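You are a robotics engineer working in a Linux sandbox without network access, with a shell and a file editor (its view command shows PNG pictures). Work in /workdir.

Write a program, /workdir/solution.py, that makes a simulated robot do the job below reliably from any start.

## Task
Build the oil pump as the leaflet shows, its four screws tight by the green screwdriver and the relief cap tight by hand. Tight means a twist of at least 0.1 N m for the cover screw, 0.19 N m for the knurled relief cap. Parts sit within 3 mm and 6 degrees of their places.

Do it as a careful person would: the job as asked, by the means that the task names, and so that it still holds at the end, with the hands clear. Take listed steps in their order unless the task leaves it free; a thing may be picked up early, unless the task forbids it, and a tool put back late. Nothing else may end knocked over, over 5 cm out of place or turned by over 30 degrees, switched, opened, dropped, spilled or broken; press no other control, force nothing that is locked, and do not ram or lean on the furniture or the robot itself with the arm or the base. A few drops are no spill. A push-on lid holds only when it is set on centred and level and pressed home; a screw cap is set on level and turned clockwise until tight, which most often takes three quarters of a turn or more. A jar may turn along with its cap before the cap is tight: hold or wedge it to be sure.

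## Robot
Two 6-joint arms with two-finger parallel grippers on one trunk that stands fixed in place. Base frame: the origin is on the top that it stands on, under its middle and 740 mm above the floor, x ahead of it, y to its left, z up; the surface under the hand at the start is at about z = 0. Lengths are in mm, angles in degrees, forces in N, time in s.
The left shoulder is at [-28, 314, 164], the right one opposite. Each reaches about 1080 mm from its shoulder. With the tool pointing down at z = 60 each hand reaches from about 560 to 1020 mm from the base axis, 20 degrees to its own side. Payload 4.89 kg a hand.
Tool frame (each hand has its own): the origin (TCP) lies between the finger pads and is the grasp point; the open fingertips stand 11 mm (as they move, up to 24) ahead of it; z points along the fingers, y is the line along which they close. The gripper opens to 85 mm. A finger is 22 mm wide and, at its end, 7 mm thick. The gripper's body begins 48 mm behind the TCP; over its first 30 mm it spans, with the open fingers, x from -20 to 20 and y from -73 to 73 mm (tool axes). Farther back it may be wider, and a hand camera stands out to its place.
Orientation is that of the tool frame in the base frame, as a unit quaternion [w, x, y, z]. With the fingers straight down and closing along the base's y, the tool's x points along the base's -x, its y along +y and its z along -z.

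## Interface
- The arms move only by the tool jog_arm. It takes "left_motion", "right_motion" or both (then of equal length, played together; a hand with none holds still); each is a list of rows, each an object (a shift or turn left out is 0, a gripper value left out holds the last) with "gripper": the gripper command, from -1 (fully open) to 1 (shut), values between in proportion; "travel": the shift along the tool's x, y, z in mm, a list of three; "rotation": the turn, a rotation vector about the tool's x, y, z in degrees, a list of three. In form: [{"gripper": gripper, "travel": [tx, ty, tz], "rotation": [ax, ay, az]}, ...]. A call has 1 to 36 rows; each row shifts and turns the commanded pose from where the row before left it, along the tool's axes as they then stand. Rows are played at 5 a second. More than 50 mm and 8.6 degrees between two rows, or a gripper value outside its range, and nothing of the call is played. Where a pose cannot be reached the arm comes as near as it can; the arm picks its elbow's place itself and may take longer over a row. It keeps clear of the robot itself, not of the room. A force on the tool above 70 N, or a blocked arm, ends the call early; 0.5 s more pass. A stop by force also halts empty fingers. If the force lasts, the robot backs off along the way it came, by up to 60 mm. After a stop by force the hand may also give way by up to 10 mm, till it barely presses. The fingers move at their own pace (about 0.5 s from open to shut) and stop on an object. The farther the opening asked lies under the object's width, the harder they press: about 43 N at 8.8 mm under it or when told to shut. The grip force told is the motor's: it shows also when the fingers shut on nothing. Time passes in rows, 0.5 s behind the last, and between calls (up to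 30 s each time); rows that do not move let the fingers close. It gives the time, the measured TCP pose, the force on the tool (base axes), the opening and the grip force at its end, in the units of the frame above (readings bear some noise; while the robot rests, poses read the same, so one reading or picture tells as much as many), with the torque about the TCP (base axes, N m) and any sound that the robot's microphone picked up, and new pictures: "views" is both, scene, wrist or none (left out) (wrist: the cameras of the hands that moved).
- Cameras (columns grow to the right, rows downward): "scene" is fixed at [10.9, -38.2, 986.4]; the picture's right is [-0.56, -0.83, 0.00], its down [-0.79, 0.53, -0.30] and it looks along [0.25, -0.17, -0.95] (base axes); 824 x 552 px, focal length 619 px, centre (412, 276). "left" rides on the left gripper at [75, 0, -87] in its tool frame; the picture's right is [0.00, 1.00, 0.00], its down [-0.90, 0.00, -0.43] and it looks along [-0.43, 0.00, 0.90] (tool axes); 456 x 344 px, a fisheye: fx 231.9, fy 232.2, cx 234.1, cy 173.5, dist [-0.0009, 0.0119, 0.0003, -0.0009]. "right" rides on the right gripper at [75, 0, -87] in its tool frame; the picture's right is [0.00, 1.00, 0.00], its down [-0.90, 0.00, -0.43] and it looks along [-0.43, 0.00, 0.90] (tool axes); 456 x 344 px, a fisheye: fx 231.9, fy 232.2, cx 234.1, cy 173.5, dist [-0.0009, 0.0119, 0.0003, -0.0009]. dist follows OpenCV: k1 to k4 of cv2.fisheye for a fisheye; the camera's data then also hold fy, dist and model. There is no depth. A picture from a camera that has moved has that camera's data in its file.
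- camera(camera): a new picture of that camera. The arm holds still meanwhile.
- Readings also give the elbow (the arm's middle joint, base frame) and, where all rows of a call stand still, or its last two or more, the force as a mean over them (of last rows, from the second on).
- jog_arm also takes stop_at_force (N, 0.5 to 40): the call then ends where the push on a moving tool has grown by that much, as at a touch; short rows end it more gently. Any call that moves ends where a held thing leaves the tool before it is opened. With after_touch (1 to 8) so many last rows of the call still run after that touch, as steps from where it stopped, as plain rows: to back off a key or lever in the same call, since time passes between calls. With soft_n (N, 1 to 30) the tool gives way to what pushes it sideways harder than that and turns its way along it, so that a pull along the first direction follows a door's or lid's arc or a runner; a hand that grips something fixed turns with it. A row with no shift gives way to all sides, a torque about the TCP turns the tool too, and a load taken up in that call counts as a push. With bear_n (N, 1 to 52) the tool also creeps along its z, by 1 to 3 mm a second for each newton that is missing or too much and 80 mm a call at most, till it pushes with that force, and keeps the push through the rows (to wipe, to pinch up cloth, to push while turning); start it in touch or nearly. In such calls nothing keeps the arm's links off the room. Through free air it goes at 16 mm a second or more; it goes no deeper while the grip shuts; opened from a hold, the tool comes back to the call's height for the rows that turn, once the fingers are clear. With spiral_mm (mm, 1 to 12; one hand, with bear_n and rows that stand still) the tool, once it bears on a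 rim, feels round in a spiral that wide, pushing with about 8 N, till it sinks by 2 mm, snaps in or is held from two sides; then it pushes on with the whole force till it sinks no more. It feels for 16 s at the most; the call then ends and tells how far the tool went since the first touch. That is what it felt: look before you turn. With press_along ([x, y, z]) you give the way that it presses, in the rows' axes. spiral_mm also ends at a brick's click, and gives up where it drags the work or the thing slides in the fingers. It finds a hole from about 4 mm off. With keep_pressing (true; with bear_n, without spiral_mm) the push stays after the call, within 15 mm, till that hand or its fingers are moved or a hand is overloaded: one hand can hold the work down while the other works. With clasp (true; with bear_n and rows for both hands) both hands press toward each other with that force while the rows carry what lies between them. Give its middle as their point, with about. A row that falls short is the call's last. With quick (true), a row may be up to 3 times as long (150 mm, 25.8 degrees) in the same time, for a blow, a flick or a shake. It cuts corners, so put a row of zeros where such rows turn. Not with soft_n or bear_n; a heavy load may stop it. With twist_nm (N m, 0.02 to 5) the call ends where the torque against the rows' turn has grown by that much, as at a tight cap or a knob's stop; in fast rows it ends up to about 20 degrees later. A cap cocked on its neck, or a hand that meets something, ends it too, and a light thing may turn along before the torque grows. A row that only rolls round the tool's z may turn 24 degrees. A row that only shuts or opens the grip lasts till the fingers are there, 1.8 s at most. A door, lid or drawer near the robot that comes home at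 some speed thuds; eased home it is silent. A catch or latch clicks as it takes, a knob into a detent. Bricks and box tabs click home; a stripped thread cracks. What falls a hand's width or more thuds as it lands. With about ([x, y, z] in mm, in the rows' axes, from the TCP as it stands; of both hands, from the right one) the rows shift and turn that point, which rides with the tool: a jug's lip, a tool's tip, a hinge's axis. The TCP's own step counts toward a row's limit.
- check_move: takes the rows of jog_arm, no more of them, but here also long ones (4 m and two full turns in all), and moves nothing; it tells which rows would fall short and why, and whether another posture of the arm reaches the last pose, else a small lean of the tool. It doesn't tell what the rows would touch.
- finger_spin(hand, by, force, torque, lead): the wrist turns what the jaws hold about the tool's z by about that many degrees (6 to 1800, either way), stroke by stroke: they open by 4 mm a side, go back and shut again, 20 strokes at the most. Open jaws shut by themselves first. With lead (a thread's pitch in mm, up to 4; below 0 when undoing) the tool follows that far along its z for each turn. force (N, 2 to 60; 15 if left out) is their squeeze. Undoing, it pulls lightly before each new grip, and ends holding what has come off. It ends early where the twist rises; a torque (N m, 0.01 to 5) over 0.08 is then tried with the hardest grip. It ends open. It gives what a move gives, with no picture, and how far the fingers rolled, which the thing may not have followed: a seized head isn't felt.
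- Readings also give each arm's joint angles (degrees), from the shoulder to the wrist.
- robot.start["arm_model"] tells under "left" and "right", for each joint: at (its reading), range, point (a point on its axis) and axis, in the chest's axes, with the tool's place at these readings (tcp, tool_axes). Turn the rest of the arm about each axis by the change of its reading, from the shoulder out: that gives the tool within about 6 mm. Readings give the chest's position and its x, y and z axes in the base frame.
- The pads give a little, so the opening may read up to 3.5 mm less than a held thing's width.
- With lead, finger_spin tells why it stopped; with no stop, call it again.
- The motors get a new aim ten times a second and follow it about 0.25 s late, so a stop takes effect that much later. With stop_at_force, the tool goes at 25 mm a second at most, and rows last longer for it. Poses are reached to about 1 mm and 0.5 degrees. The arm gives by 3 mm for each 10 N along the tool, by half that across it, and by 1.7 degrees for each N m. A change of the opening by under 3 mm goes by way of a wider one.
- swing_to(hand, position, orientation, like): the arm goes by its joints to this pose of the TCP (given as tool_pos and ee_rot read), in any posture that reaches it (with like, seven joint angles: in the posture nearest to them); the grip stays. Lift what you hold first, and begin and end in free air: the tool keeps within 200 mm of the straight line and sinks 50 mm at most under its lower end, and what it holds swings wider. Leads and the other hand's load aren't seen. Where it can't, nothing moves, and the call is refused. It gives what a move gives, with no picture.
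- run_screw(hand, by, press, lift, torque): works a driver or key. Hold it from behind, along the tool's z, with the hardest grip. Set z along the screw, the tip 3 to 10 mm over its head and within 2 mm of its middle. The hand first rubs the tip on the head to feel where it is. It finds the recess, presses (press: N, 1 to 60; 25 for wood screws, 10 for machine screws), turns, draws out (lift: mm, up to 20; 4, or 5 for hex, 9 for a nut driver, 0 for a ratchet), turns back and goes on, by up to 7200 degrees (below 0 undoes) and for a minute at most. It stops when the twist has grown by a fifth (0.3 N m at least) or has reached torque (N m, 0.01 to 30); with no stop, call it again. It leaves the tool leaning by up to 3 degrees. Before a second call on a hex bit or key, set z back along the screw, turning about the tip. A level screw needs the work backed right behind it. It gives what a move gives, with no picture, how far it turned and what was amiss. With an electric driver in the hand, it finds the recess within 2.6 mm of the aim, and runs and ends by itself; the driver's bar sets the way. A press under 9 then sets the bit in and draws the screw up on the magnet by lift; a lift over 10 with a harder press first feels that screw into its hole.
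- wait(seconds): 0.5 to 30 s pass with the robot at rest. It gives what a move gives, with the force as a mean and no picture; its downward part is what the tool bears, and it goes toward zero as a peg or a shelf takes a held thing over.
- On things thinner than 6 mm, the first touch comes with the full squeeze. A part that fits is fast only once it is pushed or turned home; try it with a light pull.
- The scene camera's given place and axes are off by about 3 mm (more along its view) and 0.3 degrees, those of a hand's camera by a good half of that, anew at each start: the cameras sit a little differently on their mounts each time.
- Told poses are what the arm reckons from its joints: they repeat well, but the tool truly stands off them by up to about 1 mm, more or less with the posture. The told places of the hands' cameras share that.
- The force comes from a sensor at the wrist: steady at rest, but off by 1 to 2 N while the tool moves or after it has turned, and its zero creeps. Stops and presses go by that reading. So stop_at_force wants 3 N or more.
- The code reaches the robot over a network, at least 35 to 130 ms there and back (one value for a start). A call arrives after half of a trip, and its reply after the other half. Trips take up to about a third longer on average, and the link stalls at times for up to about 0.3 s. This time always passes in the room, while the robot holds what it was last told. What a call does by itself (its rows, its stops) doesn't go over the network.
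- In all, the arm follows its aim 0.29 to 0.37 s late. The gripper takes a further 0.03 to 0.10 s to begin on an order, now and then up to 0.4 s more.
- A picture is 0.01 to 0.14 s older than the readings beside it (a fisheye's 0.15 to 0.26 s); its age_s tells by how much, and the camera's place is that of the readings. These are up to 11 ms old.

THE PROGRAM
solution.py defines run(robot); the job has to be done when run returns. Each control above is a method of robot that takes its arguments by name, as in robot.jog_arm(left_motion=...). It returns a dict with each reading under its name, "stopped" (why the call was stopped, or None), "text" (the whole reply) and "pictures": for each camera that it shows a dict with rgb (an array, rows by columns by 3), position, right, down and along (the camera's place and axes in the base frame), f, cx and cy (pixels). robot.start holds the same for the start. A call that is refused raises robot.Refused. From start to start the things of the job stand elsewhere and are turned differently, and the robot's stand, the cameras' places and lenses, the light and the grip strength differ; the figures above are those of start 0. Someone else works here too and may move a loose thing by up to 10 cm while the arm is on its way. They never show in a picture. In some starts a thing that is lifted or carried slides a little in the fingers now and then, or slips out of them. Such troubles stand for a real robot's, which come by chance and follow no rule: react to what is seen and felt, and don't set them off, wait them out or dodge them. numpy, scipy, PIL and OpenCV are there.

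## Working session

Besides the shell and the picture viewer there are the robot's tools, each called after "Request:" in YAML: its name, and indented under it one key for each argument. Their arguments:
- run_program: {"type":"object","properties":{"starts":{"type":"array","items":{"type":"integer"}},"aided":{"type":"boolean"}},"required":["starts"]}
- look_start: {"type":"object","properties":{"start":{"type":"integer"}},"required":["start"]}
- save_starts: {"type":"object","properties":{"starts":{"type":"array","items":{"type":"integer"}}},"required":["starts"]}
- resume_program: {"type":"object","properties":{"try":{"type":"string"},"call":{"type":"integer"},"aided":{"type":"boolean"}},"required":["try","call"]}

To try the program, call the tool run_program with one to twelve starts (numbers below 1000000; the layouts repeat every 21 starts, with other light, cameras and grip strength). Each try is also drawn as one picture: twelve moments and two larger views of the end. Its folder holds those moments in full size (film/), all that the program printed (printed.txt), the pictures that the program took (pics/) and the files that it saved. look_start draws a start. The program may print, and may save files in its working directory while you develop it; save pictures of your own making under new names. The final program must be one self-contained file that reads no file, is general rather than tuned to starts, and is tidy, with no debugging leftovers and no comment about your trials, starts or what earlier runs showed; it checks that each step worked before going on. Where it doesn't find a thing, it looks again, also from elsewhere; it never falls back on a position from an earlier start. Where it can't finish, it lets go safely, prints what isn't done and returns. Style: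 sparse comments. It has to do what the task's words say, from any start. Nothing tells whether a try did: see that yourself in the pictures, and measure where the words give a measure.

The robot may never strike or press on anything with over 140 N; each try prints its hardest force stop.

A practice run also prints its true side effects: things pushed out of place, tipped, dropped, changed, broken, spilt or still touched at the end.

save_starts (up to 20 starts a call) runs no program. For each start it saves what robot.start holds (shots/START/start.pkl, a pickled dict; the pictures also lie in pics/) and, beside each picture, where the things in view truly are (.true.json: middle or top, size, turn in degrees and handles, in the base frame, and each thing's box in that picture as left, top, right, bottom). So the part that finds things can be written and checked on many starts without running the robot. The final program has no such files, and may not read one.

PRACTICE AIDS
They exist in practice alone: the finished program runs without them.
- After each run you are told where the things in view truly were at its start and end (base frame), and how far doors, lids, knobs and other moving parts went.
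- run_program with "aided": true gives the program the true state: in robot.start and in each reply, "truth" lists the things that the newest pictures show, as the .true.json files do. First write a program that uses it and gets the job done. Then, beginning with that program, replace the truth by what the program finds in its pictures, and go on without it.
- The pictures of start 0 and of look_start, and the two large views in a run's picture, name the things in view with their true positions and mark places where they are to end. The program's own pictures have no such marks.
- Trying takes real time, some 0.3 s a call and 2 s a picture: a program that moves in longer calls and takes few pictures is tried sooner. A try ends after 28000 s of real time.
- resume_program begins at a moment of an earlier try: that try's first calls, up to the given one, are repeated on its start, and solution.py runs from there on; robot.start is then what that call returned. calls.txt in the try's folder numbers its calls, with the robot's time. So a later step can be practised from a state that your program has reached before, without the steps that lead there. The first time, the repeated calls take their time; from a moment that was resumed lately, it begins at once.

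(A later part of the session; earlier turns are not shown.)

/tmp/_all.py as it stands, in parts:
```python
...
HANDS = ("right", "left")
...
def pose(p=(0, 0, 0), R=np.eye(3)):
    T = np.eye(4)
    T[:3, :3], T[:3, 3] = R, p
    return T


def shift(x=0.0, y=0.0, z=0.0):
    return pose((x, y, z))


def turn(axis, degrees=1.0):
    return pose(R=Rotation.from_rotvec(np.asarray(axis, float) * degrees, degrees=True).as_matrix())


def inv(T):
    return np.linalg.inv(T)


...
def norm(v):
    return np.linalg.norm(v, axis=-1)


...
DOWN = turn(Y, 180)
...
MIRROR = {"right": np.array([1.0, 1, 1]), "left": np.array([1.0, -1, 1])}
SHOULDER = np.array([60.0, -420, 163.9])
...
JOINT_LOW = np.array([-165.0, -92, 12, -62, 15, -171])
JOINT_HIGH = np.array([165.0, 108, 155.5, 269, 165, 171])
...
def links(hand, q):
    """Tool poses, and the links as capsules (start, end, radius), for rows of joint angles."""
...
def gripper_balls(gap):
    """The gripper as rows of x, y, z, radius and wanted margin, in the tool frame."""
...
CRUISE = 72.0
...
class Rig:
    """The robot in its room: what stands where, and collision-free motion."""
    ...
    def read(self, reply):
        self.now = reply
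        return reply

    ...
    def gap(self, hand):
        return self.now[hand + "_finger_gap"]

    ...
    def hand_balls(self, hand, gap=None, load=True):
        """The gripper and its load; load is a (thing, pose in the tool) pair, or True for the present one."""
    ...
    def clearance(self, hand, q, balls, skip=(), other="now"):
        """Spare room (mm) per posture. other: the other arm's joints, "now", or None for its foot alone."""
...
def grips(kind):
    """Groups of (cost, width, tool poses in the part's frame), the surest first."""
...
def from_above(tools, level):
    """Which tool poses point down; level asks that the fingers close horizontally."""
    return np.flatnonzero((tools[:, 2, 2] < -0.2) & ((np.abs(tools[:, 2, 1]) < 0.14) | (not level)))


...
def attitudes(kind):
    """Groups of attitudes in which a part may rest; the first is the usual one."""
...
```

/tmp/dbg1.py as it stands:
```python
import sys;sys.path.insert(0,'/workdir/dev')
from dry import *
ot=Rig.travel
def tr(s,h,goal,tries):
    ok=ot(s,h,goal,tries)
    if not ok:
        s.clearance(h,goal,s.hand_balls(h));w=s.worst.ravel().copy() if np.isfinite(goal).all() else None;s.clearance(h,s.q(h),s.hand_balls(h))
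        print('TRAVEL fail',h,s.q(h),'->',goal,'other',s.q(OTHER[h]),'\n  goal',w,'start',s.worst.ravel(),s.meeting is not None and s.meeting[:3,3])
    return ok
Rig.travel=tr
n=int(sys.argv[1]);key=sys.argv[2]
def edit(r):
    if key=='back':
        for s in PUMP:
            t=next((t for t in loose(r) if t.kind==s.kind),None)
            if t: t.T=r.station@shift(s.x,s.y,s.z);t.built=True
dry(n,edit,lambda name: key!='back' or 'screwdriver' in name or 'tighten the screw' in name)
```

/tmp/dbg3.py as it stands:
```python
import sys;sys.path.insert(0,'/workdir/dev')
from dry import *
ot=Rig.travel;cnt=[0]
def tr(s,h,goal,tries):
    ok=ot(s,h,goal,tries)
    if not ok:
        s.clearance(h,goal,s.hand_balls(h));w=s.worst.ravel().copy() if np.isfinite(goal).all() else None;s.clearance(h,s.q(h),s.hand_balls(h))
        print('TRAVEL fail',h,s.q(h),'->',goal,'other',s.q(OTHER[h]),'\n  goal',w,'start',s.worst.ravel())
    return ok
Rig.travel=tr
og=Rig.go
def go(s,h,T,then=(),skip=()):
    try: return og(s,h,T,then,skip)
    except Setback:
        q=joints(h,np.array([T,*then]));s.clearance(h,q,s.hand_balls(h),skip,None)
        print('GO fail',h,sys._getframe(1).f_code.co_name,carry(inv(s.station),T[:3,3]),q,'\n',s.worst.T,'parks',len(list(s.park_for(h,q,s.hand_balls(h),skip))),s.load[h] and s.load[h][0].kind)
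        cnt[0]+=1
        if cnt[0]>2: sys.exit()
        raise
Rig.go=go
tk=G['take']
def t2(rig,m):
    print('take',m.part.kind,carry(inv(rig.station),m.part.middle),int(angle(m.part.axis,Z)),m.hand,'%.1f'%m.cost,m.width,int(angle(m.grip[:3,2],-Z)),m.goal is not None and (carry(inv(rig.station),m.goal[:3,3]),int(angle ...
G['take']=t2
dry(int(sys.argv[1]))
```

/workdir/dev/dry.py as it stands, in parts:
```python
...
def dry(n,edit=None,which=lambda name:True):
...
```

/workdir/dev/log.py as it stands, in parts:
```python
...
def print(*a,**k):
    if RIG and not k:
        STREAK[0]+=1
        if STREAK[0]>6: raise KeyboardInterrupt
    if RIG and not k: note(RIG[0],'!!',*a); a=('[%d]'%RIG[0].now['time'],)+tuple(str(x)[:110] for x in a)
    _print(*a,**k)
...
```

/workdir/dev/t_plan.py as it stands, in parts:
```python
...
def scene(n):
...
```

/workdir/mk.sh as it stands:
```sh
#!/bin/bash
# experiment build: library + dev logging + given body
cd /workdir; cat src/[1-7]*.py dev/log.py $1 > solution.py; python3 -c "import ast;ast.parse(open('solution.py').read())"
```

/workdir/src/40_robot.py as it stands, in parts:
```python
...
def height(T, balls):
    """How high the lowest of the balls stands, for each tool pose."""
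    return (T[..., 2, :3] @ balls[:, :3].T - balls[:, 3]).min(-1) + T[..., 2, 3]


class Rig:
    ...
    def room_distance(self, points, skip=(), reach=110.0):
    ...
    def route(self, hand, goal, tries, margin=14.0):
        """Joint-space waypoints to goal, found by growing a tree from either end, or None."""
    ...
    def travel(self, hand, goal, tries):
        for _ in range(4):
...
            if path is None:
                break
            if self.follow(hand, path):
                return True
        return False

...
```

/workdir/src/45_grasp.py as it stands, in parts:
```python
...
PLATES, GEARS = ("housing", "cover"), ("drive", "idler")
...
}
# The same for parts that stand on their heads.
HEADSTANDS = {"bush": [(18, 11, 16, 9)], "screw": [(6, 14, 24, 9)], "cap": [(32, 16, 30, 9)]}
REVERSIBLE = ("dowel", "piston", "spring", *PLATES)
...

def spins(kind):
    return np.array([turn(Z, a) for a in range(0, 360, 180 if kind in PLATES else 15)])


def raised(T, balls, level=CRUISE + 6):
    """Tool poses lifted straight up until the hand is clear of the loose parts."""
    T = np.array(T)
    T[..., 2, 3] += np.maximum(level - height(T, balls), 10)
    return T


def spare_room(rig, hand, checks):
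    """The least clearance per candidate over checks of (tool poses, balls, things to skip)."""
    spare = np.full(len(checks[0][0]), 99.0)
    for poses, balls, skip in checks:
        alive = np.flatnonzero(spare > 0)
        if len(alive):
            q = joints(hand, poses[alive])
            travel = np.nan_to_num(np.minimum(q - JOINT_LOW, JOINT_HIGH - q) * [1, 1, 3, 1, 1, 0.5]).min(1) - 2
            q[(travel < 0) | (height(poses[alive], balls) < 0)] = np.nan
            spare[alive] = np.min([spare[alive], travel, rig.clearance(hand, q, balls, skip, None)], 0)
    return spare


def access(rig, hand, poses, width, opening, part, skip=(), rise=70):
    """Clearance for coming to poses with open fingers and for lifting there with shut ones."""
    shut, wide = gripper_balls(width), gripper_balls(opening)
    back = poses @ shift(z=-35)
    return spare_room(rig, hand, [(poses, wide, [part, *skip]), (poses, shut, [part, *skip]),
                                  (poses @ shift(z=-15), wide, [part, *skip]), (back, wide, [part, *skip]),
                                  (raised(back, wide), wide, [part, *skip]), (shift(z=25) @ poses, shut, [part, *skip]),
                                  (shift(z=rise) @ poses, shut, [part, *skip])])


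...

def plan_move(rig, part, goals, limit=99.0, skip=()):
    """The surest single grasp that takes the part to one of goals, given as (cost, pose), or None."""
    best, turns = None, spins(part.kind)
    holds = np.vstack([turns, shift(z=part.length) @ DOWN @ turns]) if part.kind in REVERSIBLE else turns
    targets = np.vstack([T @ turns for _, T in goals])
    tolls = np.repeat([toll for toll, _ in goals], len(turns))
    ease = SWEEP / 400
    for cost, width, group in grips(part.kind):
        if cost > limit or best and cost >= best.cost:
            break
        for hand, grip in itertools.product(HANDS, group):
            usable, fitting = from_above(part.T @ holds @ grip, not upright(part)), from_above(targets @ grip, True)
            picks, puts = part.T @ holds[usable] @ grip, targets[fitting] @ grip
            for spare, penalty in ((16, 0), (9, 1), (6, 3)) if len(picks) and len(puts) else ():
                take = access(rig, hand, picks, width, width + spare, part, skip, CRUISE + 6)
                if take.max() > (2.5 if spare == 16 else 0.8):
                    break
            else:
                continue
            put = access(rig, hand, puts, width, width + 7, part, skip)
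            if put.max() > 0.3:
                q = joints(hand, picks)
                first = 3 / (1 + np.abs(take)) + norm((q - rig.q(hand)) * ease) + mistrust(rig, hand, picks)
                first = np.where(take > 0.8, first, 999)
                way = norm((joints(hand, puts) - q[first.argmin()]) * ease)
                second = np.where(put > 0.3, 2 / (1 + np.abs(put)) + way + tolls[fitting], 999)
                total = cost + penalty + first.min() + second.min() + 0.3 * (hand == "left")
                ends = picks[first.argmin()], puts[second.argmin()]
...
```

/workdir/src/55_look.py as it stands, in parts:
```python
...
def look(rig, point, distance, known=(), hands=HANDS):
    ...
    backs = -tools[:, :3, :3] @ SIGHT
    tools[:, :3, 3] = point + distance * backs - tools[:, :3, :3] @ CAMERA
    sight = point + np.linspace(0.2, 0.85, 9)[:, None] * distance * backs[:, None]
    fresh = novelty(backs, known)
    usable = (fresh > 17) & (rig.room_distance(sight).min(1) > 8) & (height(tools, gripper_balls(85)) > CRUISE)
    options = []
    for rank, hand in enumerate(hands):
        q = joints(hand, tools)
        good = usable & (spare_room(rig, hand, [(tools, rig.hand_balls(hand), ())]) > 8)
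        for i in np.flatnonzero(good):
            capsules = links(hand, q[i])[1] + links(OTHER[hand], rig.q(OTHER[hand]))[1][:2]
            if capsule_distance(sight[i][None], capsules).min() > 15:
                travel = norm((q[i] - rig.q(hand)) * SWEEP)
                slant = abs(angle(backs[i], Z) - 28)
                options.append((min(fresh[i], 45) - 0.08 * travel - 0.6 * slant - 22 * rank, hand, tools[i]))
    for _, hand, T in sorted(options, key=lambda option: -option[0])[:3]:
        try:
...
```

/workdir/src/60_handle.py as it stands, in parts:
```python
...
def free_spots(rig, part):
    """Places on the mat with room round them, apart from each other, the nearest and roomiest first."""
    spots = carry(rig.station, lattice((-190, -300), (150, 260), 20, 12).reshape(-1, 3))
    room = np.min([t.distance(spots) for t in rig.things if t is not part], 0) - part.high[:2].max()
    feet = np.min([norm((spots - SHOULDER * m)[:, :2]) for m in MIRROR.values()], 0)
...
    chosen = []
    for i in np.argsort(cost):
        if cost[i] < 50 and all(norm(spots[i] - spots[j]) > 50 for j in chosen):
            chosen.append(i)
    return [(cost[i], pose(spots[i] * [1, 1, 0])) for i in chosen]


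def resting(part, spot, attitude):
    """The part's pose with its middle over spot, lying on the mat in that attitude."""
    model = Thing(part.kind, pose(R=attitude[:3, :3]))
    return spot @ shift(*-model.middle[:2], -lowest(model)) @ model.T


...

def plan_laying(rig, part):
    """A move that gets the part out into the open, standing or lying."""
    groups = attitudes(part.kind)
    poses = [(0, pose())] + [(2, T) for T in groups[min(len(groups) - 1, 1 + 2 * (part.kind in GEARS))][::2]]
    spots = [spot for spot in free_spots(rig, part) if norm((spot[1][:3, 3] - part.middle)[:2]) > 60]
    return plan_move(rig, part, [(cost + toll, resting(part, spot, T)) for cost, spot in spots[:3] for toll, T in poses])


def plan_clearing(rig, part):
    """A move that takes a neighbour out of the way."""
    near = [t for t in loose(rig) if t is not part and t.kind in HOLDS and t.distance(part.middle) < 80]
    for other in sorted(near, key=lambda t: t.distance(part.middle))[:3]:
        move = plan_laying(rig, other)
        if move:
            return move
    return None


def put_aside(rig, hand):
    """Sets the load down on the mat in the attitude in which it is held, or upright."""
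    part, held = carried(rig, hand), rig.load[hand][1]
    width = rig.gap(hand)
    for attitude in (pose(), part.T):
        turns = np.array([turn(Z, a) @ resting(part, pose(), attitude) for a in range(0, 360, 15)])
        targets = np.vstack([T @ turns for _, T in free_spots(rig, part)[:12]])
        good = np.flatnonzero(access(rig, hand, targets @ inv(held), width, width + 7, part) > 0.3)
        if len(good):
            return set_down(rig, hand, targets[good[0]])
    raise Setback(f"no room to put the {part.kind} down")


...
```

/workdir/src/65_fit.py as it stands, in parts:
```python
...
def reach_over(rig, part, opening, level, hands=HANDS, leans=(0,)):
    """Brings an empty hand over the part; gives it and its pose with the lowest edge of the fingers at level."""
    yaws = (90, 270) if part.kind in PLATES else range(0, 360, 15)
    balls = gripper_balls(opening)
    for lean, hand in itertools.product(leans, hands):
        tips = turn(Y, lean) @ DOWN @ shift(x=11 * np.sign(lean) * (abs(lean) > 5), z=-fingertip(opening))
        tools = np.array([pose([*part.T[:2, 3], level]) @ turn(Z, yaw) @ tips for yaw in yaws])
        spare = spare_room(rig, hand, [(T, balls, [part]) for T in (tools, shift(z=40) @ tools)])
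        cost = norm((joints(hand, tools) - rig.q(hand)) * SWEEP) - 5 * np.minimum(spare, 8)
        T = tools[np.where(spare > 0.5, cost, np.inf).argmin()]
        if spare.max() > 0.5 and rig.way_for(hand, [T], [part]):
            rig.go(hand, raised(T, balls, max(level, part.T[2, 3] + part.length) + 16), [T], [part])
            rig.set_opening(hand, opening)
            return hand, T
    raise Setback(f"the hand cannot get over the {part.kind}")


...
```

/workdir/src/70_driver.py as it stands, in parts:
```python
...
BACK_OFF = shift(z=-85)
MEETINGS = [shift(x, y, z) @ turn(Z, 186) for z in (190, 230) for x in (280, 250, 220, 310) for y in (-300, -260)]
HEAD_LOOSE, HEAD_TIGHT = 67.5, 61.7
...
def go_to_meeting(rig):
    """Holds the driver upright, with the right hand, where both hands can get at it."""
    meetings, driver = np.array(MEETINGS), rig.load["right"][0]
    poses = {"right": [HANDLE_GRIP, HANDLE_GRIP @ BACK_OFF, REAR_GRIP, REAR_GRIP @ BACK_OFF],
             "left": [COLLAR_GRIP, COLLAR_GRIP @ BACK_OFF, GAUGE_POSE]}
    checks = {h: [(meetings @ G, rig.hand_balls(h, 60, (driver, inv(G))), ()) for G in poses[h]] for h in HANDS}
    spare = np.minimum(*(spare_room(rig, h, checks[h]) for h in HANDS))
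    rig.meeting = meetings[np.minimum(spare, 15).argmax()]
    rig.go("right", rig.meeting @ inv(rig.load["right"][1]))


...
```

```bash
cd /workdir; python3 - <<'E'
def sub(f,a,b):
    s=open(f).read(); assert s.count(a)==1,(f,a,s.count(a)); open(f,'w').write(s.replace(a,b))
f='src/45_grasp.py'
sub(f,'''HEADSTANDS = {"bush": [(18, 11, 16, 9)], "screw": [(6, 14, 24, 9)], "cap": [(32, 16, 30, 9)]}''',
'''HEADSTANDS = {"bush": [(18, 11, 16, 9)], "screw": [(6, 14, 24, 9)], "cap": [(32, 16, 30, 9)],
              "drive": [(37, 42, 48, 9)], "idler": [(37, 26, 32, 9)]}''')
sub(f,"# The same for parts that stand on their heads.","# The same from the foot's end.")
sub(f,'''def spins(kind):
    return np.array([turn(Z, a) for a in range(0, 360, 180 if kind in PLATES else 15)])''','''def spins(kind, step=15):
    return np.array([turn(Z, a) for a in range(0, 360, 180 if kind in PLATES else step)])''')
sub(f,'''def plan_move(rig, part, goals, limit=99.0, skip=()):''','''def plan_move(rig, part, goals, limit=99.0, step=15):''')
sub(f,'''    best, turns = None, spins(part.kind)
    holds = np.vstack([turns, shift(z=part.length) @ DOWN @ turns]) if part.kind in REVERSIBLE else turns
''','''    best, turns, holds = None, spins(part.kind), spins(part.kind, step)
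    if part.kind in REVERSIBLE:
        holds = np.vstack([holds, shift(z=part.length) @ DOWN @ holds])
''')
sub(f,"width + spare, part, skip, CRUISE + 6)","width + spare, part, CRUISE + 6)")
sub(f,"width + 7, part, skip)","width + 7, part)")
sub(f,'''def access(rig, hand, poses, width, opening, part, skip=(), rise=70):''','''def access(rig, hand, poses, width, opening, part, rise=70):''')
sub(f,'''    return spare_room(rig, hand, [(poses, wide, [part, *skip]), (poses, shut, [part, *skip]),
                                  (poses @ shift(z=-15), wide, [part, *skip]), (back, wide, [part, *skip]),
                                  (raised(back, wide), wide, [part, *skip]), (shift(z=25) @ poses, shut, [part, *skip]),
                                  (shift(z=rise) @ poses, shut, [part, *skip])])
''','''    checks = [(poses, wide), (poses, shut), (poses @ shift(z=-15), wide), (back, wide), (raised(back, wide), wide),
              (shift(z=25) @ poses, shut), (shift(z=rise) @ poses, shut)]
    return spare_room(rig, hand, checks, [part])
''')
sub(f,'''def spare_room(rig, hand, checks):
    """The least clearance per candidate over checks of (tool poses, balls, things to skip)."""''','''def spare_room(rig, hand, checks, skip=()):
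    """The least clearance per candidate over checks of (tool poses, balls)."""''')
sub(f,"    for poses, balls, skip in checks:","    for poses, balls in checks:")
sub('src/55_look.py',"[(tools, rig.hand_balls(hand), ())]","[(tools, rig.hand_balls(hand))]")
sub('src/65_fit.py',"[(T, balls, [part]) for T in (tools, shift(z=40) @ tools)])","[(tools, balls), (shift(z=40) @ tools, balls)], [part])")
sub('src/70_driver.py',"(driver, inv(G))), ()) for G","(driver, inv(G)))) for G")
f='src/60_handle.py'
sub(f,'''def plan_laying(rig, part):
    """A move that gets the part out into the open, standing or lying."""
    groups = attitudes(part.kind)
    poses = [(0, pose())] + [(2, T) for T in groups[min(len(groups) - 1, 1 + 2 * (part.kind in GEARS))][::2]]
    spots = [spot for spot in free_spots(rig, part) if norm((spot[1][:3, 3] - part.middle)[:2]) > 60]
    return plan_move(rig, part, [(cost + toll, resting(part, spot, T)) for cost, spot in spots[:3] for toll, T in poses])
''','''def plan_laying(rig, part, distance=60):
    """A move that gets the part out into the open, that far away at least, standing or lying."""
    lying = attitudes(part.kind)[3:] if part.kind in GEARS else attitudes(part.kind)[1:2]
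    poses = [(0, pose())] + [(2 + 2 * i, T) for i, group in enumerate(lying) for T in group[::2]]
    spots = [spot for spot in free_spots(rig, part) if norm((spot[1][:3, 3] - part.middle)[:2]) > distance]
    goals = [(cost + toll, resting(part, spot, T)) for cost, spot in spots[:3] for toll, T in poses]
    return plan_move(rig, part, goals, step=5)
''')
sub(f,"        move = plan_laying(rig, other)\n","        move = plan_laying(rig, other, 170)\n")
E
grep -n "spare_room\|access(" src/*.py | cut -c1-190
export OMP_NUM_THREADS=1; (time python3 /tmp/dbg3.py 18 > /tmp/d1.txt 2>&1 &  python3 /tmp/dbg3.py 19 > /tmp/d2.txt 2>&1;  python3 /tmp/dbg3.py 12 >> /tmp/d2.txt 2>&1; wait); grep -v " 0 \(right\|left\) [0-3]\.[0-9] " /tmp/d1.txt /tmp/d2.txt -h | cut -c1-300 
```

```text
src/45_grasp.py:72:def spare_room(rig, hand, checks, skip=()):
src/45_grasp.py:85:def access(rig, hand, poses, width, opening, part, rise=70):
src/45_grasp.py:91:    return spare_room(rig, hand, checks, [part])
src/45_grasp.py:124:                take = access(rig, hand, picks, width, width + spare, part, CRUISE + 6)
src/45_grasp.py:129:            put = access(rig, hand, puts, width, width + 7, part)
src/55_look.py:37:        good = usable & (spare_room(rig, hand, [(tools, rig.hand_balls(hand))]) > 8)
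src/60_handle.py:238:        good = np.flatnonzero(access(rig, hand, targets @ inv(held), width, width + 7, part) > 0.3)
src/65_fit.py:81:        spare = spare_room(rig, hand, [(tools, balls), (shift(z=40) @ tools, balls)], [part])
src/70_driver.py:28:        spare = access(rig, "right", picks, 33, opening, driver, rise=CRUISE + 6)
src/70_driver.py:49:    spare = np.minimum(*(spare_room(rig, h, checks[h]) for h in HANDS))
TRAVEL fail right [-15. -20.  55.  35.  90.   0.] -> [-90. -20.  55.  35.  90.   0.] other [ 68.7  62.2  30.8  93.   90.  -21.3] 
  goal [ 169.5   91.9   64.3  286.4  216.7 -102.7  -86. ] start [346.7  34.   64.3 286.4 268.3  47.9  29.8]
TRAVEL fail right [-90. -20.  55.  35.  90.  -0.] -> [-15. -20.  55.  35.  90.   0.] other [ 79.2  28.4  83.6 112.   90.  -55.8] 
  goal [ 346.7   91.9   64.3  286.4  268.3 -112.3  -99.9] start [169.5  91.9  64.3 286.4 216.7  20.2  27.4]
TRAVEL fail right [-15. -20.  55.  35.  90.  -0.] -> [-45. -20.  55.  35.  90.   0.] other [ 68.3  57.9  34.8  92.7  90.  -21.7] 
  goal [318.9  81.4  64.3 286.4 212.  -17.4  -9.9] start [346.7  91.9  64.3 286.4 268.3  51.9  31.2]
TRAVEL fail right [-45. -20.  55.  35.  90.  -0.] -> [-15. -20.  55.  35.  90.   0.] other [ 62.   14.3 106.4 121.2  78.  -87.9] 
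  goal [346.7  91.9  64.3 286.4 268.3  61.3  13.7] start [318.9  81.4  64.3 286.4 212.   37.6  24.6]
take bush [  2.8 293.   10. ] 0 right 4.9 25 23 (array([  0., -16.,  47.]), 0)
TRAVEL fail left [ 69.9  66.3  22.8  95.6  85.4 145.1] -> [-10. -25.  75.  50.  90.   0.] other [-15. -22.  95.  73.  90.  -0.] 
  goal [314.3  18.7  80.  284.4 256.9 327.2  90. ] start [ 20.1  25.6  88.  282.1 127.2  27.5  24.1]
TRAVEL fail right [-15. -22.  95.  73.  90.  -0.] -> [-118.2  -17.7  140.8  114.9   81.3   46.2] other [-10. -25.  75.  50.  90.   0.] 
  goal [ 21.9  20.   92.7 138.8 279.3 455.9  90. ] start [215.2  91.9  82.6 281.3 263.6 327.2  90. ]
TRAVEL fail right [-15. -22.  95.  73.  90.  -0.] -> [-118.2  -17.7  140.8  114.9   81.3   46.2] other [-10. -15. 105.  90.  90.   0.] 
  goal [ 21.9  20.   92.7 138.8 279.3 444.2  90. ] start [215.2  91.9  82.6 281.3 263.6 339.3  90. ]
GO fail right take [-164.1 -296.2  103.5] [[-118.2  -17.7  140.8  114.9   81.3   46.2]
 [-118.2  -16.1  142.1  117.8   81.3   46.2]
 [-117.1  -11.4  145.6  126.1   81.1   47.2]] 
 [[ 21.9  20.   92.7 138.8 279.3 680.7]
 [ 21.9  20.   92.7 131.6 284.8 689.4]
 [ 23.8  21.8  92.8 111.9 300.7 688.8]] parks 3 None
setback: no free way
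take screw [-153.3 -293.3   20. ] 0 right 5.3 11 0 (array([ 20., -43.,  33.]), 0)
TRAVEL fail right [ -0. -20.  55.  35.  90.  -0.] -> [-108.6  -19.5  143.7  124.2   90.   -93.6] other [-10. -25.  75.  50.  90.   0.] 
  goal [ 28.6  26.1  82.6 122.6 252.5 427.6  90. ] start [376.5  91.9  64.3 286.4 305.  362.3  90. ]
TRAVEL fail right [ -0. -20.  55.  35.  90.  -0.] -> [-108.6  -19.5  143.7  124.2   90.   -93.6] other [-10. -15. 105.  90.  90.   0.] 
  goal [ 28.6  26.1  82.6 122.6 252.5 416.5  90. ] start [376.5  91.9  64.3 286.4 305.  368.1  90. ]
GO fail right take [-153.3 -293.3  102.1] [[-108.6  -19.5  143.7  124.2   90.   -93.6]
 [-108.6  -18.1  144.8  126.7   90.   -93.6]
 [-108.6  -12.5  148.1  135.6   90.   -93.6]] 
 [[ 28.6  26.1  82.6 122.6 252.5 655.5]
 [ 28.6  26.1  82.6 116.6 258.6 664.9]
 [ 28.6  26.1  82.6  97.4 285.  683.8]] parks 3 None
setback: no free way
take screw [-153.3 -293.3   20. ] 0 right 7.9 11 0 (array([ 20., -43.,  33.]), 0)
TRAVEL fail right [ -0. -20.  55.  35.  90.  -0.] -> [-108.6  -19.5  143.7  124.2   90.   -18.6] other [-10. -15. 105.  90.  90.   0.] 
  goal [ 38.2  26.1  80.7 122.6 252.5 416.5  90. ] start [376.5  91.9  64.3 286.4 305.  368.1  90. ]
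TRAVEL fail right [ -0. -20.  55.  35.  90.  -0.] -> [-108.6  -19.5  143.7  124.2   90.   -18.6] other [-10. -15. 105.  90.  90.   0.] 
  goal [ 38.2  26.1  80.7 122.6 252.5 416.5  90. ] start [376.5  91.9  64.3 286.4 305.  368.1  90. ]
TRAVEL fail right [ -0. -20.  55.  35.  90.  -0.] -> [-108.6  -19.5  143.7  124.2   90.   -18.6] other [-10. -25.  75.  50.  90.   0.] 
  goal [ 38.2  26.1  80.7 122.6 252.5 427.6  90. ] start [376.5  91.9  64.3 286.4 305.  362.3  90. ]
GO fail right take [-153.3 -293.3  102.1] [[-108.6  -19.5  143.7  124.2   90.   -18.6]
 [-108.6  -18.1  144.8  126.7   90.   -18.6]
 [-108.6  -12.5  148.1  135.6   90.   -18.6]] 
 [[ 38.7  26.1  80.7 122.6 252.5 655.5]
 [ 38.7  26.1  80.7 116.6 258.6 664.9]
 [ 32.1  26.1  80.7  97.4 285.  683.8]] parks 3 None
take idler [-123.6  189.6   18. ] 120 right 14.8 37 180 (array([-169.4,  127.5,   31. ]), 120)
take idler [-190.  120.   18.] 120 right 14.7 37 180 (array([-109.4,  167.5,   31. ]), 120)
take idler [-130.  160.   18.] 120 right 14.5 37 180 (array([-169.4,  127.5,   31. ]), 120)
take idler [-190.  120.   18.] 120 right 14.7 37 180 (array([-109.4,  167.5,   31. ]), 120)
take idler [-130.  160.   18.] 120 right 14.5 37 180 (array([-169.4,  127.5,   31. ]), 120)
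take idler [-190.  120.   18.] 120 right 14.7 37 180 (array([-109.4,  167.5,   31. ]), 120)
take screw [ -76.7 -334.    20. ] 0 left 4.8 11 24 (array([ 20., -43.,  33.]), 0)
take driver [ 165.6 -215.7   14.1] 86 right 0.0 33 90 False
take piston [ -36.4 -354.2   11. ] 0 left 5.1 14 24 (array([  0. , -92. ,  47.5]), 0)
19 cpu 73 sim 905 calls 543 ['idler(120) r c14.8 w37 p180->120', 'idler(120) r c14.7 w37 p180->120', 'idler(120) r c14.5 w37 p180->120', 'idler(120) r c14.7 w37 p180->120', 'idler(120) r c14.5 w37 p180->120', 'idler(120) r c14.7 w37 p180->120', 'FAILED fit the idler at (0, -16)', 'screw(0) r c3.4 w1
take idler [-101.1  -86.6   18. ] 120 right 18.8 37 156 (array([-129.4, -187.5,   31. ]), 120)
take idler [-150. -180.   18.] 120 right 14.9 37 156 (array([-215.5, -280. ,   18.6]), 89)
take idler [-190.  -280.    18.6] 89 right 7.2 12 47 (array([-150., -300.,    0.]), 0)
take bush [-173.3   99.9   10. ] 0 left 5.2 25 24 (array([  0., -16.,  47.]), 0)
take screw [-108.  -113.7   20. ] 0 right 4.6 11 24 (array([ 20., -43.,  33.]), 0)
take driver [ 162.2 -247.2   14.1] 86 right 0.0 33 90 False
take piston [-201.2 -345.3   11. ] 0 right 7.1 14 59 (array([-130., -300.,    0.]), 0)
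12 cpu 45 sim 903 calls 534 ['idler(120) r c18.8 w37 p156->120', 'idler(120) r c14.9 w37 p156->89', 'idler(89) r c7.2 w12 p47->0', 'bush(0) l c5.2 w25 p24->0', 'screw(0) r c4.6 w11 p24->0', 'piston(0) r c7.1 w14 p59->0']
real	1m10.499s
user	1m10.248s
sys	0m0.148s
```

```bash
cd /workdir; cat > /tmp/dbg6.py <<'E'
import sys;sys.path.insert(0,'/workdir/dev')
from dry import *
r=scene(18);r.now=dict(r.now);r.now['left_joint angles']=[-10,-25,0,75,50,90,0];r.now['right_joint angles']=[-15,-22,0,95,73,90,0]
goal=np.array([-118.2,-17.7,140.8,114.9,81.3,46.2]);b=gripper_balls(27)
q=np.linspace(r.q('right'),goal,12);r.clearance('right',q,b);print(np.c_[q,r.worst.T].round())
q=np.array([[p,-17.7,140.8,114.9,81.3,46.2] for p in range(-120,0,10)]);r.clearance('right',q,b);print(np.c_[q,r.worst.T].round())
q=np.array([[p,-20,55,35,90,0] for p in range(-120,0,10)]);r.clearance('right',q,b);print(np.c_[q,r.worst.T].round())
E
export OMP_NUM_THREADS=1; python3 /tmp/dbg6.py
```

```text
[[ -15.  -22.   95.   73.   90.    0.  215.   34.   83.  281.  264.  327.   90.]
 [ -24.  -22.   99.   77.   89.    4.  204.   47.   84.  278.  242.  316.   90.]
 [ -34.  -21.  103.   81.   88.    8.  207.   63.   84.  272.  223.  313.   90.]
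 [ -43.  -21.  107.   84.   88.   13.  211.   75.   85.  265.  210.  320.   90.]
 [ -53.  -20.  112.   88.   87.   17.  166.   87.   86.  255.  201.  335.   90.]
 [ -62.  -20.  116.   92.   86.   21.  118.   92.   87.  244.  199.  358.   90.]
 [ -71.  -20.  120.   96.   85.   25.   78.   64.   88.  230.  202.  380.   90.]
 [ -81.  -19.  124.  100.   84.   29.   48.   33.   89.  215.  211.  389.   90.]
 [ -90.  -19.  128.  103.   84.   34.   31.   13.   90.  199.  224.  401.   90.]
 [ -99.  -18.  132.  107.   83.   38.   24.    5.   91.  180.  240.  417.   90.]
 [-109.  -18.  137.  111.   82.   42.   16.    8.   92.  160.  259.  435.   90.]
 [-118.  -18.  141.  115.   81.   46.   21.   20.   93.  139.  279.  456.   90.]]
[[-120.  -18.  141.  115.   81.   46.   21.   21.   93.  139.  283.  460.   90.]
 [-110.  -18.  141.  115.   81.   46.   27.   20.   93.  139.  263.  440.   90.]
 [-100.  -18.  141.  115.   81.   46.   45.   28.   93.  139.  245.  423.   90.]
 [ -90.  -18.  141.  115.   81.   46.   40.   47.   93.  139.  231.  409.   90.]
 [ -80.  -18.  141.  115.   81.   46.   40.   75.   93.  139.  221.  400.   90.]
 [ -70.  -18.  141.  115.   81.   46.   38.   92.   93.  139.  216.  392.   90.]
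 [ -60.  -18.  141.  115.   81.   46.   50.   92.   93.  139.  216.  370.   90.]
 [ -50.  -18.  141.  115.   81.   46.   40.   84.   93.  139.  222.  350.   90.]
 [ -40.  -18.  141.  115.   81.   46.   45.   71.   93.  139.  232.  336.   90.]
 [ -30.  -18.  141.  115.   81.   46.   73.   56.   93.  139.  246.  331.   90.]
 [ -20.  -18.  141.  115.   81.   46.   62.   40.   93.  139.  264.  334.   90.]
 [ -10.  -18.  141.  115.   81.   46.   69.   29.   93.  139.  285.  345.   90.]]
[[-120.  -20.   55.   35.   90.    0.  127.   92.   64.  286.  276.  450.   90.]
 [-110.  -20.   55.   35.   90.    0.  134.   92.   64.  286.  253.  428.   90.]
 [-100.  -20.   55.   35.   90.    0.  148.   92.   64.  286.  233.  409.   90.]
 [ -90.  -20.   55.   35.   90.    0.  170.   92.   64.  286.  217.  394.   90.]
 [ -80.  -20.   55.   35.   90.    0.  194.   92.   64.  286.  205.  384.   90.]
 [ -70.  -20.   55.   35.   90.    0.  225.   92.   64.  286.  199.  376.   90.]
 [ -60.  -20.   55.   35.   90.    0.  261.   92.   64.  286.  200.  353.   90.]
 [ -50.  -20.   55.   35.   90.    0.  301.   84.   64.  286.  206.  334.   90.]
 [ -40.  -20.   55.   35.   90.    0.  334.   71.   64.  286.  219.  323.   90.]
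 [ -30.  -20.   55.   35.   90.    0.  334.   56.   64.  286.  236.  320.   90.]
 [ -20.  -20.   55.   35.   90.    0.  341.   40.   64.  286.  257.  326.   90.]
 [ -10.  -20.   55.   35.   90.    0.  355.   29.   64.  286.  280.  340.   90.]]
```

```bash
cd /workdir; cat >> /tmp/dbg6.py <<'E'
r.now['right_finger_gap']=27
for k in range(4):
    t=time.time();p=r.route('right',goal,250);print(p,time.time()-t)
print(height(links('right',goal)[0],b))
E
export OMP_NUM_THREADS=1; python3 /tmp/dbg6.py | tail -6; sed -n 118,165p src/40_robot.py
```

```text
 [ -10.  -20.   55.   35.   90.    0.  355.   29.   64.  286.  280.  340.   90.]]
[array([-15., -22.,  95.,  73.,  90.,   0.]), array([-118.2,  -26. ,  126.5,   92.3,   81.3,   46.2]), array([-118.2,  -17.7,  140.8,  114.9,   81.3,   46.2])] 0.3467099666595459
[array([-15., -22.,  95.,  73.,  90.,   0.]), array([-118.2,  -26. ,  126.5,   92.3,   81.3,   46.2]), array([-118.2,  -17.7,  140.8,  114.9,   81.3,   46.2])] 0.31058764457702637
[array([-15., -22.,  95.,  73.,  90.,   0.]), array([-118.2,  -26. ,  126.5,   92.3,   81.3,   46.2]), array([-118.2,  -17.7,  140.8,  114.9,   81.3,   46.2])] 0.32124757766723633
[array([-15., -22.,  95.,  73.,  90.,   0.]), array([-118.2,  -26. ,  126.5,   92.3,   81.3,   46.2]), array([-118.2,  -17.7,  140.8,  114.9,   81.3,   46.2])] 0.39858031272888184
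[78.2]
    def route(self, hand, goal, tries, margin=14.0):
        """Joint-space waypoints to goal, found by growing a tree from either end, or None."""
        start, balls = self.q(hand), self.hand_balls(hand)
        ends = links(hand, [start, goal])[0]
        ends_spare, ends_height = self.clearance(hand, [start, goal], balls), height(ends, balls)

        def advance(a, b):
            q = np.linspace(a, b, int(np.abs((b - a) * SWEEP).max() / 1.2) + 2)
            T = links(hand, q)[0]
            away = norm(T[:, None, :3, 3] - ends[:, :3, 3])
            free = height(T, balls) >= np.minimum(CRUISE, (ends_height - 3 + 0.2 * away).min(1))
            need = np.minimum(margin, (np.minimum(ends_spare, margin) - 1.5 + 0.06 * away).min(1))
            for part in np.array_split(np.arange(len(q)), len(q) // 16 + 1):
                free[part] &= self.clearance(hand, q[part], balls) >= need[part]
                if not free[part].all():
                    return q[max(free.argmin() - 3, 0)]
            return b

        def grow(tree, q):
            node = min(tree, key=lambda way: norm((way[-1] - q) * SWEEP))
            end = advance(node[-1], q)
            if end is q or norm(end - node[-1]) > 3:
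                node = node + [end]
                tree.append(node)
            return node

        if advance(start, goal) is goal:
            return [start, goal]
        trees = [[[start]], [[goal]]]
        for attempt in range(tries):
            side = attempt % 2
            stray = min(0.25 + attempt / 60, 2.0) * self.random.normal(0, [25, 14, 18, 15, 14, 40])
            stray[3] += stray[1] + stray[2]
            q = np.clip(start + self.random.random() * (goal - start) + stray, JOINT_LOW, JOINT_HIGH)
            if attempt < 14:
                q = joints(hand, shift(z=60 * (attempt // 2 + 1)) @ ends[side])[0]
            if np.isfinite(q).all():
                half = grow(trees[side], q)
                rest = grow(trees[1 - side], half[-1])
                if rest[-1] is half[-1]:
                    path = (half + rest[-2::-1])[::1 - 2 * side]
                    for i in itertools.takewhile(lambda i: i < len(path) - 2, itertools.count()):
                        far = (k for k in range(len(path) - 1, i + 1, -1) if advance(path[i], path[k]) is path[k])
                        del path[i + 1:next(far, i + 1)]
                    return path
        return None

    def play(self, hand, poses, opening=None, **options):
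```

```bash
cd /workdir; cat > /tmp/dbg7.py <<'E'
import sys;sys.path.insert(0,'/workdir/dev')
from dry import *
ot=Rig.route
def tr(s,h,goal,tries):
    p=ot(s,h,goal,tries)
    if p is None and h=='right' and goal[0]<-100:
        b=s.hand_balls(h);print(s.gap(h),s.balked,height(links(h,goal)[0],b))
        q=np.linspace(goal,[-118.2,  -26. ,  126.5,   92.3,   81.3,   46.2],12);s.clearance('right',q,b);print(np.c_[q,s.worst.T,height(links(h,q)[0],b)].round())
        sys.exit()
    if p is not None and h=='right' and goal[0]<-100: print('found',p)
    return p
Rig.route=tr
dry(18)
E
export OMP_NUM_THREADS=1; python3 /tmp/dbg7.py
```

```text
18.000000000000004 {'right': [], 'left': []} [77.5]
[[-118.  -18.  141.  115.   81.   46.   22.   20.   93.  139.  279.  456.   90.   78.]
 [-118.  -18.  139.  113.   81.   46.   20.   18.   93.  146.  277.  453.   90.   88.]
 [-118.  -19.  138.  111.   81.   46.   18.   17.   93.  152.  274.  449.   90.   98.]
 [-118.  -20.  137.  109.   81.   46.   17.   15.   93.  159.  272.  446.   90.  109.]
 [-118.  -21.  136.  107.   81.   46.   17.   15.   93.  166.  269.  443.   90.  119.]
 [-118.  -21.  134.  105.   81.   46.   16.   14.   93.  172.  267.  439.   90.  130.]
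 [-118.  -22.  133.  103.   81.   46.   16.   14.   93.  178.  265.  436.   90.  141.]
 [-118.  -23.  132.  101.   81.   46.   16.   15.   93.  184.  263.  433.   90.  152.]
 [-118.  -24.  130.   98.   81.   46.   17.   15.   93.  190.  261.  430.   90.  164.]
 [-118.  -24.  129.   96.   81.   46.   18.   17.   93.  196.  258.  427.   90.  175.]
 [-118.  -25.  128.   94.   81.   46.   20.   18.   93.  201.  256.  424.   90.  186.]
 [-118.  -26.  126.   92.   81.   46.   22.   20.   93.  207.  254.  421.   90.  197.]]
```

```bash
cd /workdir; python3 - <<'E'
def sub(f,a,b):
    s=open(f).read(); assert s.count(a)==1,(f,a,s.count(a)); open(f,'w').write(s.replace(a,b))
f='src/40_robot.py'
sub(f,"def route(self, hand, goal, tries, margin=14.0):","def route(self, hand, goal, tries, margin):")
sub(f,'''            stray = min(0.25 + attempt / 60, 2.0) * self.random.normal(0, [25, 14, 18, 15, 14, 40])
''','''            stray = self.random.uniform(0.1, min(0.3 + attempt / 40, 2)) * self.random.normal(0, [30, 14, 18, 15, 14, 40])
''')
sub(f,'''start + self.random.random() * (goal - start) + stray''','''start + np.clip(self.random.uniform(-0.4, 1.4, 6), 0, 1)[[0, 1, 1, 1, 4, 5]] * (goal - start) + stray''')
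sub(f,'''            path = self.route(hand, goal, tries) if self.clearance(hand, goal, self.hand_balls(hand))[0] > -6 else None
            if path is None:
''','''            path = self.clearance(hand, goal, self.hand_balls(hand))[0] > -6 and (
                self.route(hand, goal, tries // 3, 14) or self.route(hand, goal, tries, 6))
            if not path:
''')
f='src/60_handle.py'
sub(f,'''    feet = np.min([norm((spots - SHOULDER * m)[:, :2]) for m in MIRROR.values()], 0)
    cost = norm(spots - part.middle) / 250 + 25 / np.clip(room, 1, 80) + 100 * ((room < 25) | (feet < 170))
''','''    feet = np.min([norm((spots - SHOULDER * m)[:, :2]) for m in MIRROR.values()], 0) - 110
    tall = np.minimum(rig.room_distance(spots + 88 * Z, reach=200), feet)
    cost = norm(spots - part.middle) / 300 + 25 / np.clip(room, 1, 80) + 100 * ((room < 25) | (feet < 60))
    cost += 60 / np.clip(np.minimum(rig.room_distance(spots + 188 * Z, reach=200), feet), 10, 200)
''')
s=open(f).read();s=s.replace("    tall = np.minimum(rig.room_distance(spots + 88 * Z, reach=200), feet)\n","");open(f,'w').write(s)
sub(f,"[(2 + 2 * i, T) for i","[(2 + 7 * i, T) for i")
sub('src/40_robot.py','''            q = np.clip(start + np.clip(self.random.uniform(-0.4, 1.4, 6), 0, 1)[[0, 1, 1, 1, 4, 5]] * (goal - start) + stray, JOINT_LOW, JOINT_HIGH)
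''','''            mix = np.clip(self.random.uniform(-0.4, 1.4, 3), 0, 1)[[0, 1, 1, 1, 2, 2]]
            q = np.clip(start + mix * (goal - start) + stray, JOINT_LOW, JOINT_HIGH)
''')
E
export OMP_NUM_THREADS=1; (time python3 dev/dry.py 18 12 0 16 5 9 10 > /tmp/d1.txt 2>&1 &  python3 dev/dry.py 19 14 8 17 11 15 2 > /tmp/d2.txt 2>&1; wait); cat /tmp/d1.txt /tmp/d2.txt | cut -c1-600 | uniq -c
```

```text
      1 18 cpu 65 sim 956 calls 518 ['bush(0) r c4.9 w25 p23->0', 'screw(0) r c3.3 w11 p11->0', 'screw(0) r c3.4 w11 p11->0', 'screw(0) r c3.6 w11 p11->0', 'screw(0) r c3.6 w11 p12->0', 'lean 3.5', 'lean 2.5', 'piston(90) r c14.9 w14 p68->0']
      1 setback: no free way
      1 UNREACHABLE right [  12.9 -586.6  364.2] [np.float64(-165.0), np.float64(-23.585906351973847), np.float64(0.0), np.float64(111.09156407324747), np.float64(38.64034995087346), np.float64(83.13497332049326), np.float64(-16.298088175425477)]
      1 UNREACHABLE right [ 194.8 -689.9  173.1] [np.float64(-84.94069333353569), np.float64(-43.04978432777634), np.float64(0.0), np.float64(153.7417084405044), np.float64(139.75511506654382), np.float64(91.81429922709737), np.float64(102.86354542333402)]
      1 12 cpu 70 sim 943 calls 556 ['idler(120) r c18.5 w37 p156->89', 'idler(120) r c16.6 w37 p144->89', 'idler(89) r c16.7 w37 p144->89', 'idler(89) r c8.6 w12 p59->0', 'bush(0) l c5.2 w25 p24->0', 'screw(0) r c4.6 w11 p24->0', 'piston(0) r c7.6 w14 p59->0', 'piston(0) r c4.7 w14 p23->0']
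      1 0 cpu 45 sim 882 calls 508 ['drive(76) r c11.2 w12 p47->0', 'screw(0) r c4.6 w11 p24->0', 'piston(90) r c11.7 w14 p59->0']
      1 16 cpu 78 sim 959 calls 532 ['drive(68) l c12.3 w12 p69->89', 'drive(89) l c14.3 w12 p59->0', 'cover(0) r c4.8 w58 p12->0', 'bush(0) r c4.8 w25 p23->0', 'bush(0) r c6.4 w25 p35->0', 'screw(0) r c3.1 w11 p11->0', 'screw(0) r c3.3 w11 p11->0', 'screw(0) r c3.4 w11 p12->0', 'lean 1.5', 'lean 2.5', 'lean 4.5']
      1 5 cpu 30 sim 836 calls 493 ['idler(89) l c20.3 w37 p88->89', 'idler(90) l c6.6 w12 p48->0', 'bush(0) l c5.2 w25 p23->0', 'screw(0) r c4.4 w11 p24->0']
      1 9 cpu 23 sim 814 calls 476 ['screw(0) r c3.1 w11 p0->0', 'screw(0) r c3.2 w11 p12->0']
      1 10 cpu 31 sim 797 calls 472 ['housing(0) r c4.6 w58 p0->0', 'screw(0) r c4.8 w11 p24->0', 'screw(0) l c4.9 w11 p24->0']
      1 19 cpu 73 sim 888 calls 526 ['idler(120) r c16.2 w37 p144->89', 'idler(90) r c16.1 w37 p144->89', 'idler(90) l c9.0 w12 p68->0', 'screw(0) r c3.4 w11 p12->0', 'screw(0) l c4.8 w11 p24->0', 'piston(0) l c5.1 w14 p24->0']
      8 setback: no free way to the driver
      1 14 cpu 34 sim 805 calls 490 ['housing(0) r c3.1 w58 p11->0', 'drive(107) l c17.8 w37 p131->89', 'drive(90) r c7.6 w12 p59->0', 'screw(0) r c3.2 w11 p11->0', 'lean 1.5', 'FAILED put the screwdriver back']
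      1 8 cpu 14 sim 726 calls 440 ['bush(0) r c4.7 w25 p23->0']
      1 17 cpu 23 sim 729 calls 434 ['idler(41) r c4.4 w12 p24->0', 'bush(0) r c4.8 w25 p23->0', 'bush(0) l c7.6 w25 p24->0', 'screw(0) r c3.3 w11 p12->0']
      1 11 cpu 29 sim 776 calls 465 ['screw(0) l c3.8 w11 p12->0', 'screw(0) r c4.5 w11 p24->0']
      1 15 cpu 30 sim 751 calls 464 ['cover(0) r c3.4 w58 p0->0', 'screw(0) r c4.4 w11 p24->0', 'screw(0) r c4.8 w11 p24->0']
      1 2 cpu 30 sim 770 calls 463 ['bush(0) r c5.1 w25 p24->0', 'screw(0) r c5.6 w11 p35->0', 'piston(0) r c4.5 w14 p23->0']
real	5m46.426s
user	5m43.812s
sys	0m0.312s
```

```bash
cd /workdir; python3 - <<'E'
def sub(f,a,b):
    s=open(f).read(); assert s.count(a)==1,(f,a,s.count(a)); open(f,'w').write(s.replace(a,b))
f='src/60_handle.py'
sub(f,'''def plan_laying(rig, part, distance=60):''','''def regrasp_costs(rig, part, places):
    """What the surest grasp would cost with the part at each of the places."""
    costs = np.full(len(places), 10.0)
    for cost, width, group in itertools.takewhile(lambda group: group[0] < 7, grips(part.kind)):
        for hand, grip in itertools.product(HANDS, group):
            picks = (places[:, None] @ spins(part.kind, 90) @ grip).reshape(-1, 4, 4)
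            rows = from_above(picks, True)
            rows = rows[costs[rows * len(places) // len(picks)] > cost]
            if len(rows):
                costs[rows[access(rig, hand, picks[rows], width, width + 9, part) > 1.2] * len(places) // len(picks)] = cost
    return costs


def plan_laying(rig, part, distance=60):''')
sub(f,'''    goals = [(cost + toll, resting(part, spot, T)) for cost, spot in spots[:3] for toll, T in poses]
    return plan_move(rig, part, goals, step=5)
''','''    tolls, places = zip(*[(cost + toll, resting(part, spot, T)) for cost, spot in spots[:3] for toll, T in poses])
    return plan_move(rig, part, list(zip(tolls + regrasp_costs(rig, part, np.array(places)), places)), step=5)
''')
sub(f,'''    spots = [spot for spot in free_spots(rig, part) if norm((spot[1][:3, 3] - part.middle)[:2]) > distance]
''','''    spots = sorted(free_spots(rig, part), key=lambda spot: norm((spot[1][:3, 3] - part.middle)[:2]) < distance)
''')
sub(f,"[(2 + 7 * i, T) for i","[(1 + 5 * i, T) for i")
E
export OMP_NUM_THREADS=1; python3 /tmp/dbg1.py 14 back 2>&1 | head -3 | cut -c1-400 & python3 /tmp/dbg3.py 19 | grep "idler\|cpu" | cut -c1-200; wait
```

```text
TRAVEL fail right [ -5.2 -41.9  99.8  57.9  90.  -11.2] -> [ 2.5 17.6 88.6 16.2 93.5  0. ] other [ 57.8  33.  110.8 233.8  63.8  -0. ] 
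  goal [174.7  44.4  36.2 237.6 393.3  49.6 -14.4] start [395.2  91.9  76.5 278.9 297.   91.   26.3] [ 220. -300.  190.]
setback: no free way to the driver
take idler [-123.6  189.6   18. ] 120 right 18.2 37 144 (array([-177.2,  142.1,   18.6]), 89)
take idler [-190.   120.    18.6] 90 left 4.5 12 36 (array([  0. , -16. ,  17.5]), 0)
19 cpu 41 sim 846 calls 498 ['idler(120) r c18.2 w37 p144->89', 'idler(90) l c4.5 w12 p36->0', 'screw(0) r c3.4 w11 p12->0', 'screw(0) l c4.8 w11 p24->0', 'piston(0) l c5.1 w14 p24->0']
```

```bash
cd /workdir; sed -i 's/for x in (280, 250, 220, 310) for y/for x in (280, 250) for y/' src/70_driver.py
export OMP_NUM_THREADS=1; (time python3 dev/dry.py 12 16 5 > /tmp/d1.txt 2>&1 &  python3 dev/dry.py 14 0 6 1 7 > /tmp/d2.txt 2>&1; wait); cat /tmp/d1.txt /tmp/d2.txt | cut -c1-600 | uniq -c
```

```text
      1 setback: no free way
      1 12 cpu 43 sim 908 calls 535 ['idler(120) r c21.5 w37 p156->89', 'idler(120) r c22.0 w37 p144->89', 'idler(89) r c8.2 w12 p59->0', 'bush(0) l c5.2 w25 p24->0', 'screw(0) r c4.6 w11 p24->0', 'piston(0) r c7.7 w14 p59->0']
      1 16 cpu 51 sim 918 calls 513 ['drive(68) l c14.4 w12 p69->89', 'cover(0) r c4.8 w58 p12->0', 'bush(0) r c4.8 w25 p23->0', 'bush(0) r c6.4 w25 p35->0', 'screw(0) r c3.1 w11 p11->0', 'screw(0) r c3.3 w11 p11->0', 'screw(0) r c3.4 w11 p12->0', 'lean 1.5', 'lean 2.5', 'lean 4.5']
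      1 5 cpu 25 sim 819 calls 477 ['idler(89) l c22.3 w37 p88->89', 'idler(90) r c4.3 w12 p36->0', 'bush(0) l c5.2 w25 p23->0', 'screw(0) r c4.4 w11 p24->0']
      1 14 cpu 27 sim 807 calls 487 ['housing(0) r c3.1 w58 p11->0', 'drive(107) l c20.4 w37 p119->89', 'drive(90) r c5.5 w12 p36->0', 'screw(0) r c3.2 w11 p11->0', 'lean 1.5']
      1 0 cpu 36 sim 882 calls 508 ['drive(76) r c11.2 w12 p47->0', 'screw(0) r c4.6 w11 p24->0', 'piston(90) r c11.7 w14 p59->0']
      1 6 cpu 20 sim 783 calls 468 ['piston(0) l c4.9 w14 p24->0']
      1 1 cpu 39 sim 796 calls 472 ['housing(0) r c9.4 w12 p0->0', 'screw(0) r c4.5 w11 p24->0', 'screw(0) r c5.6 w11 p36->0']
      1 7 cpu 21 sim 777 calls 467 ['screw(0) r c4.5 w11 p24->0', 'piston(0) r c3.1 w14 p12->0']
real	2m0.957s
user	2m0.191s
sys	0m0.188s
```

```bash
cd /workdir; ./mk.sh /dev/null; wc -l solution.py
```

```text
2139 solution.py
```

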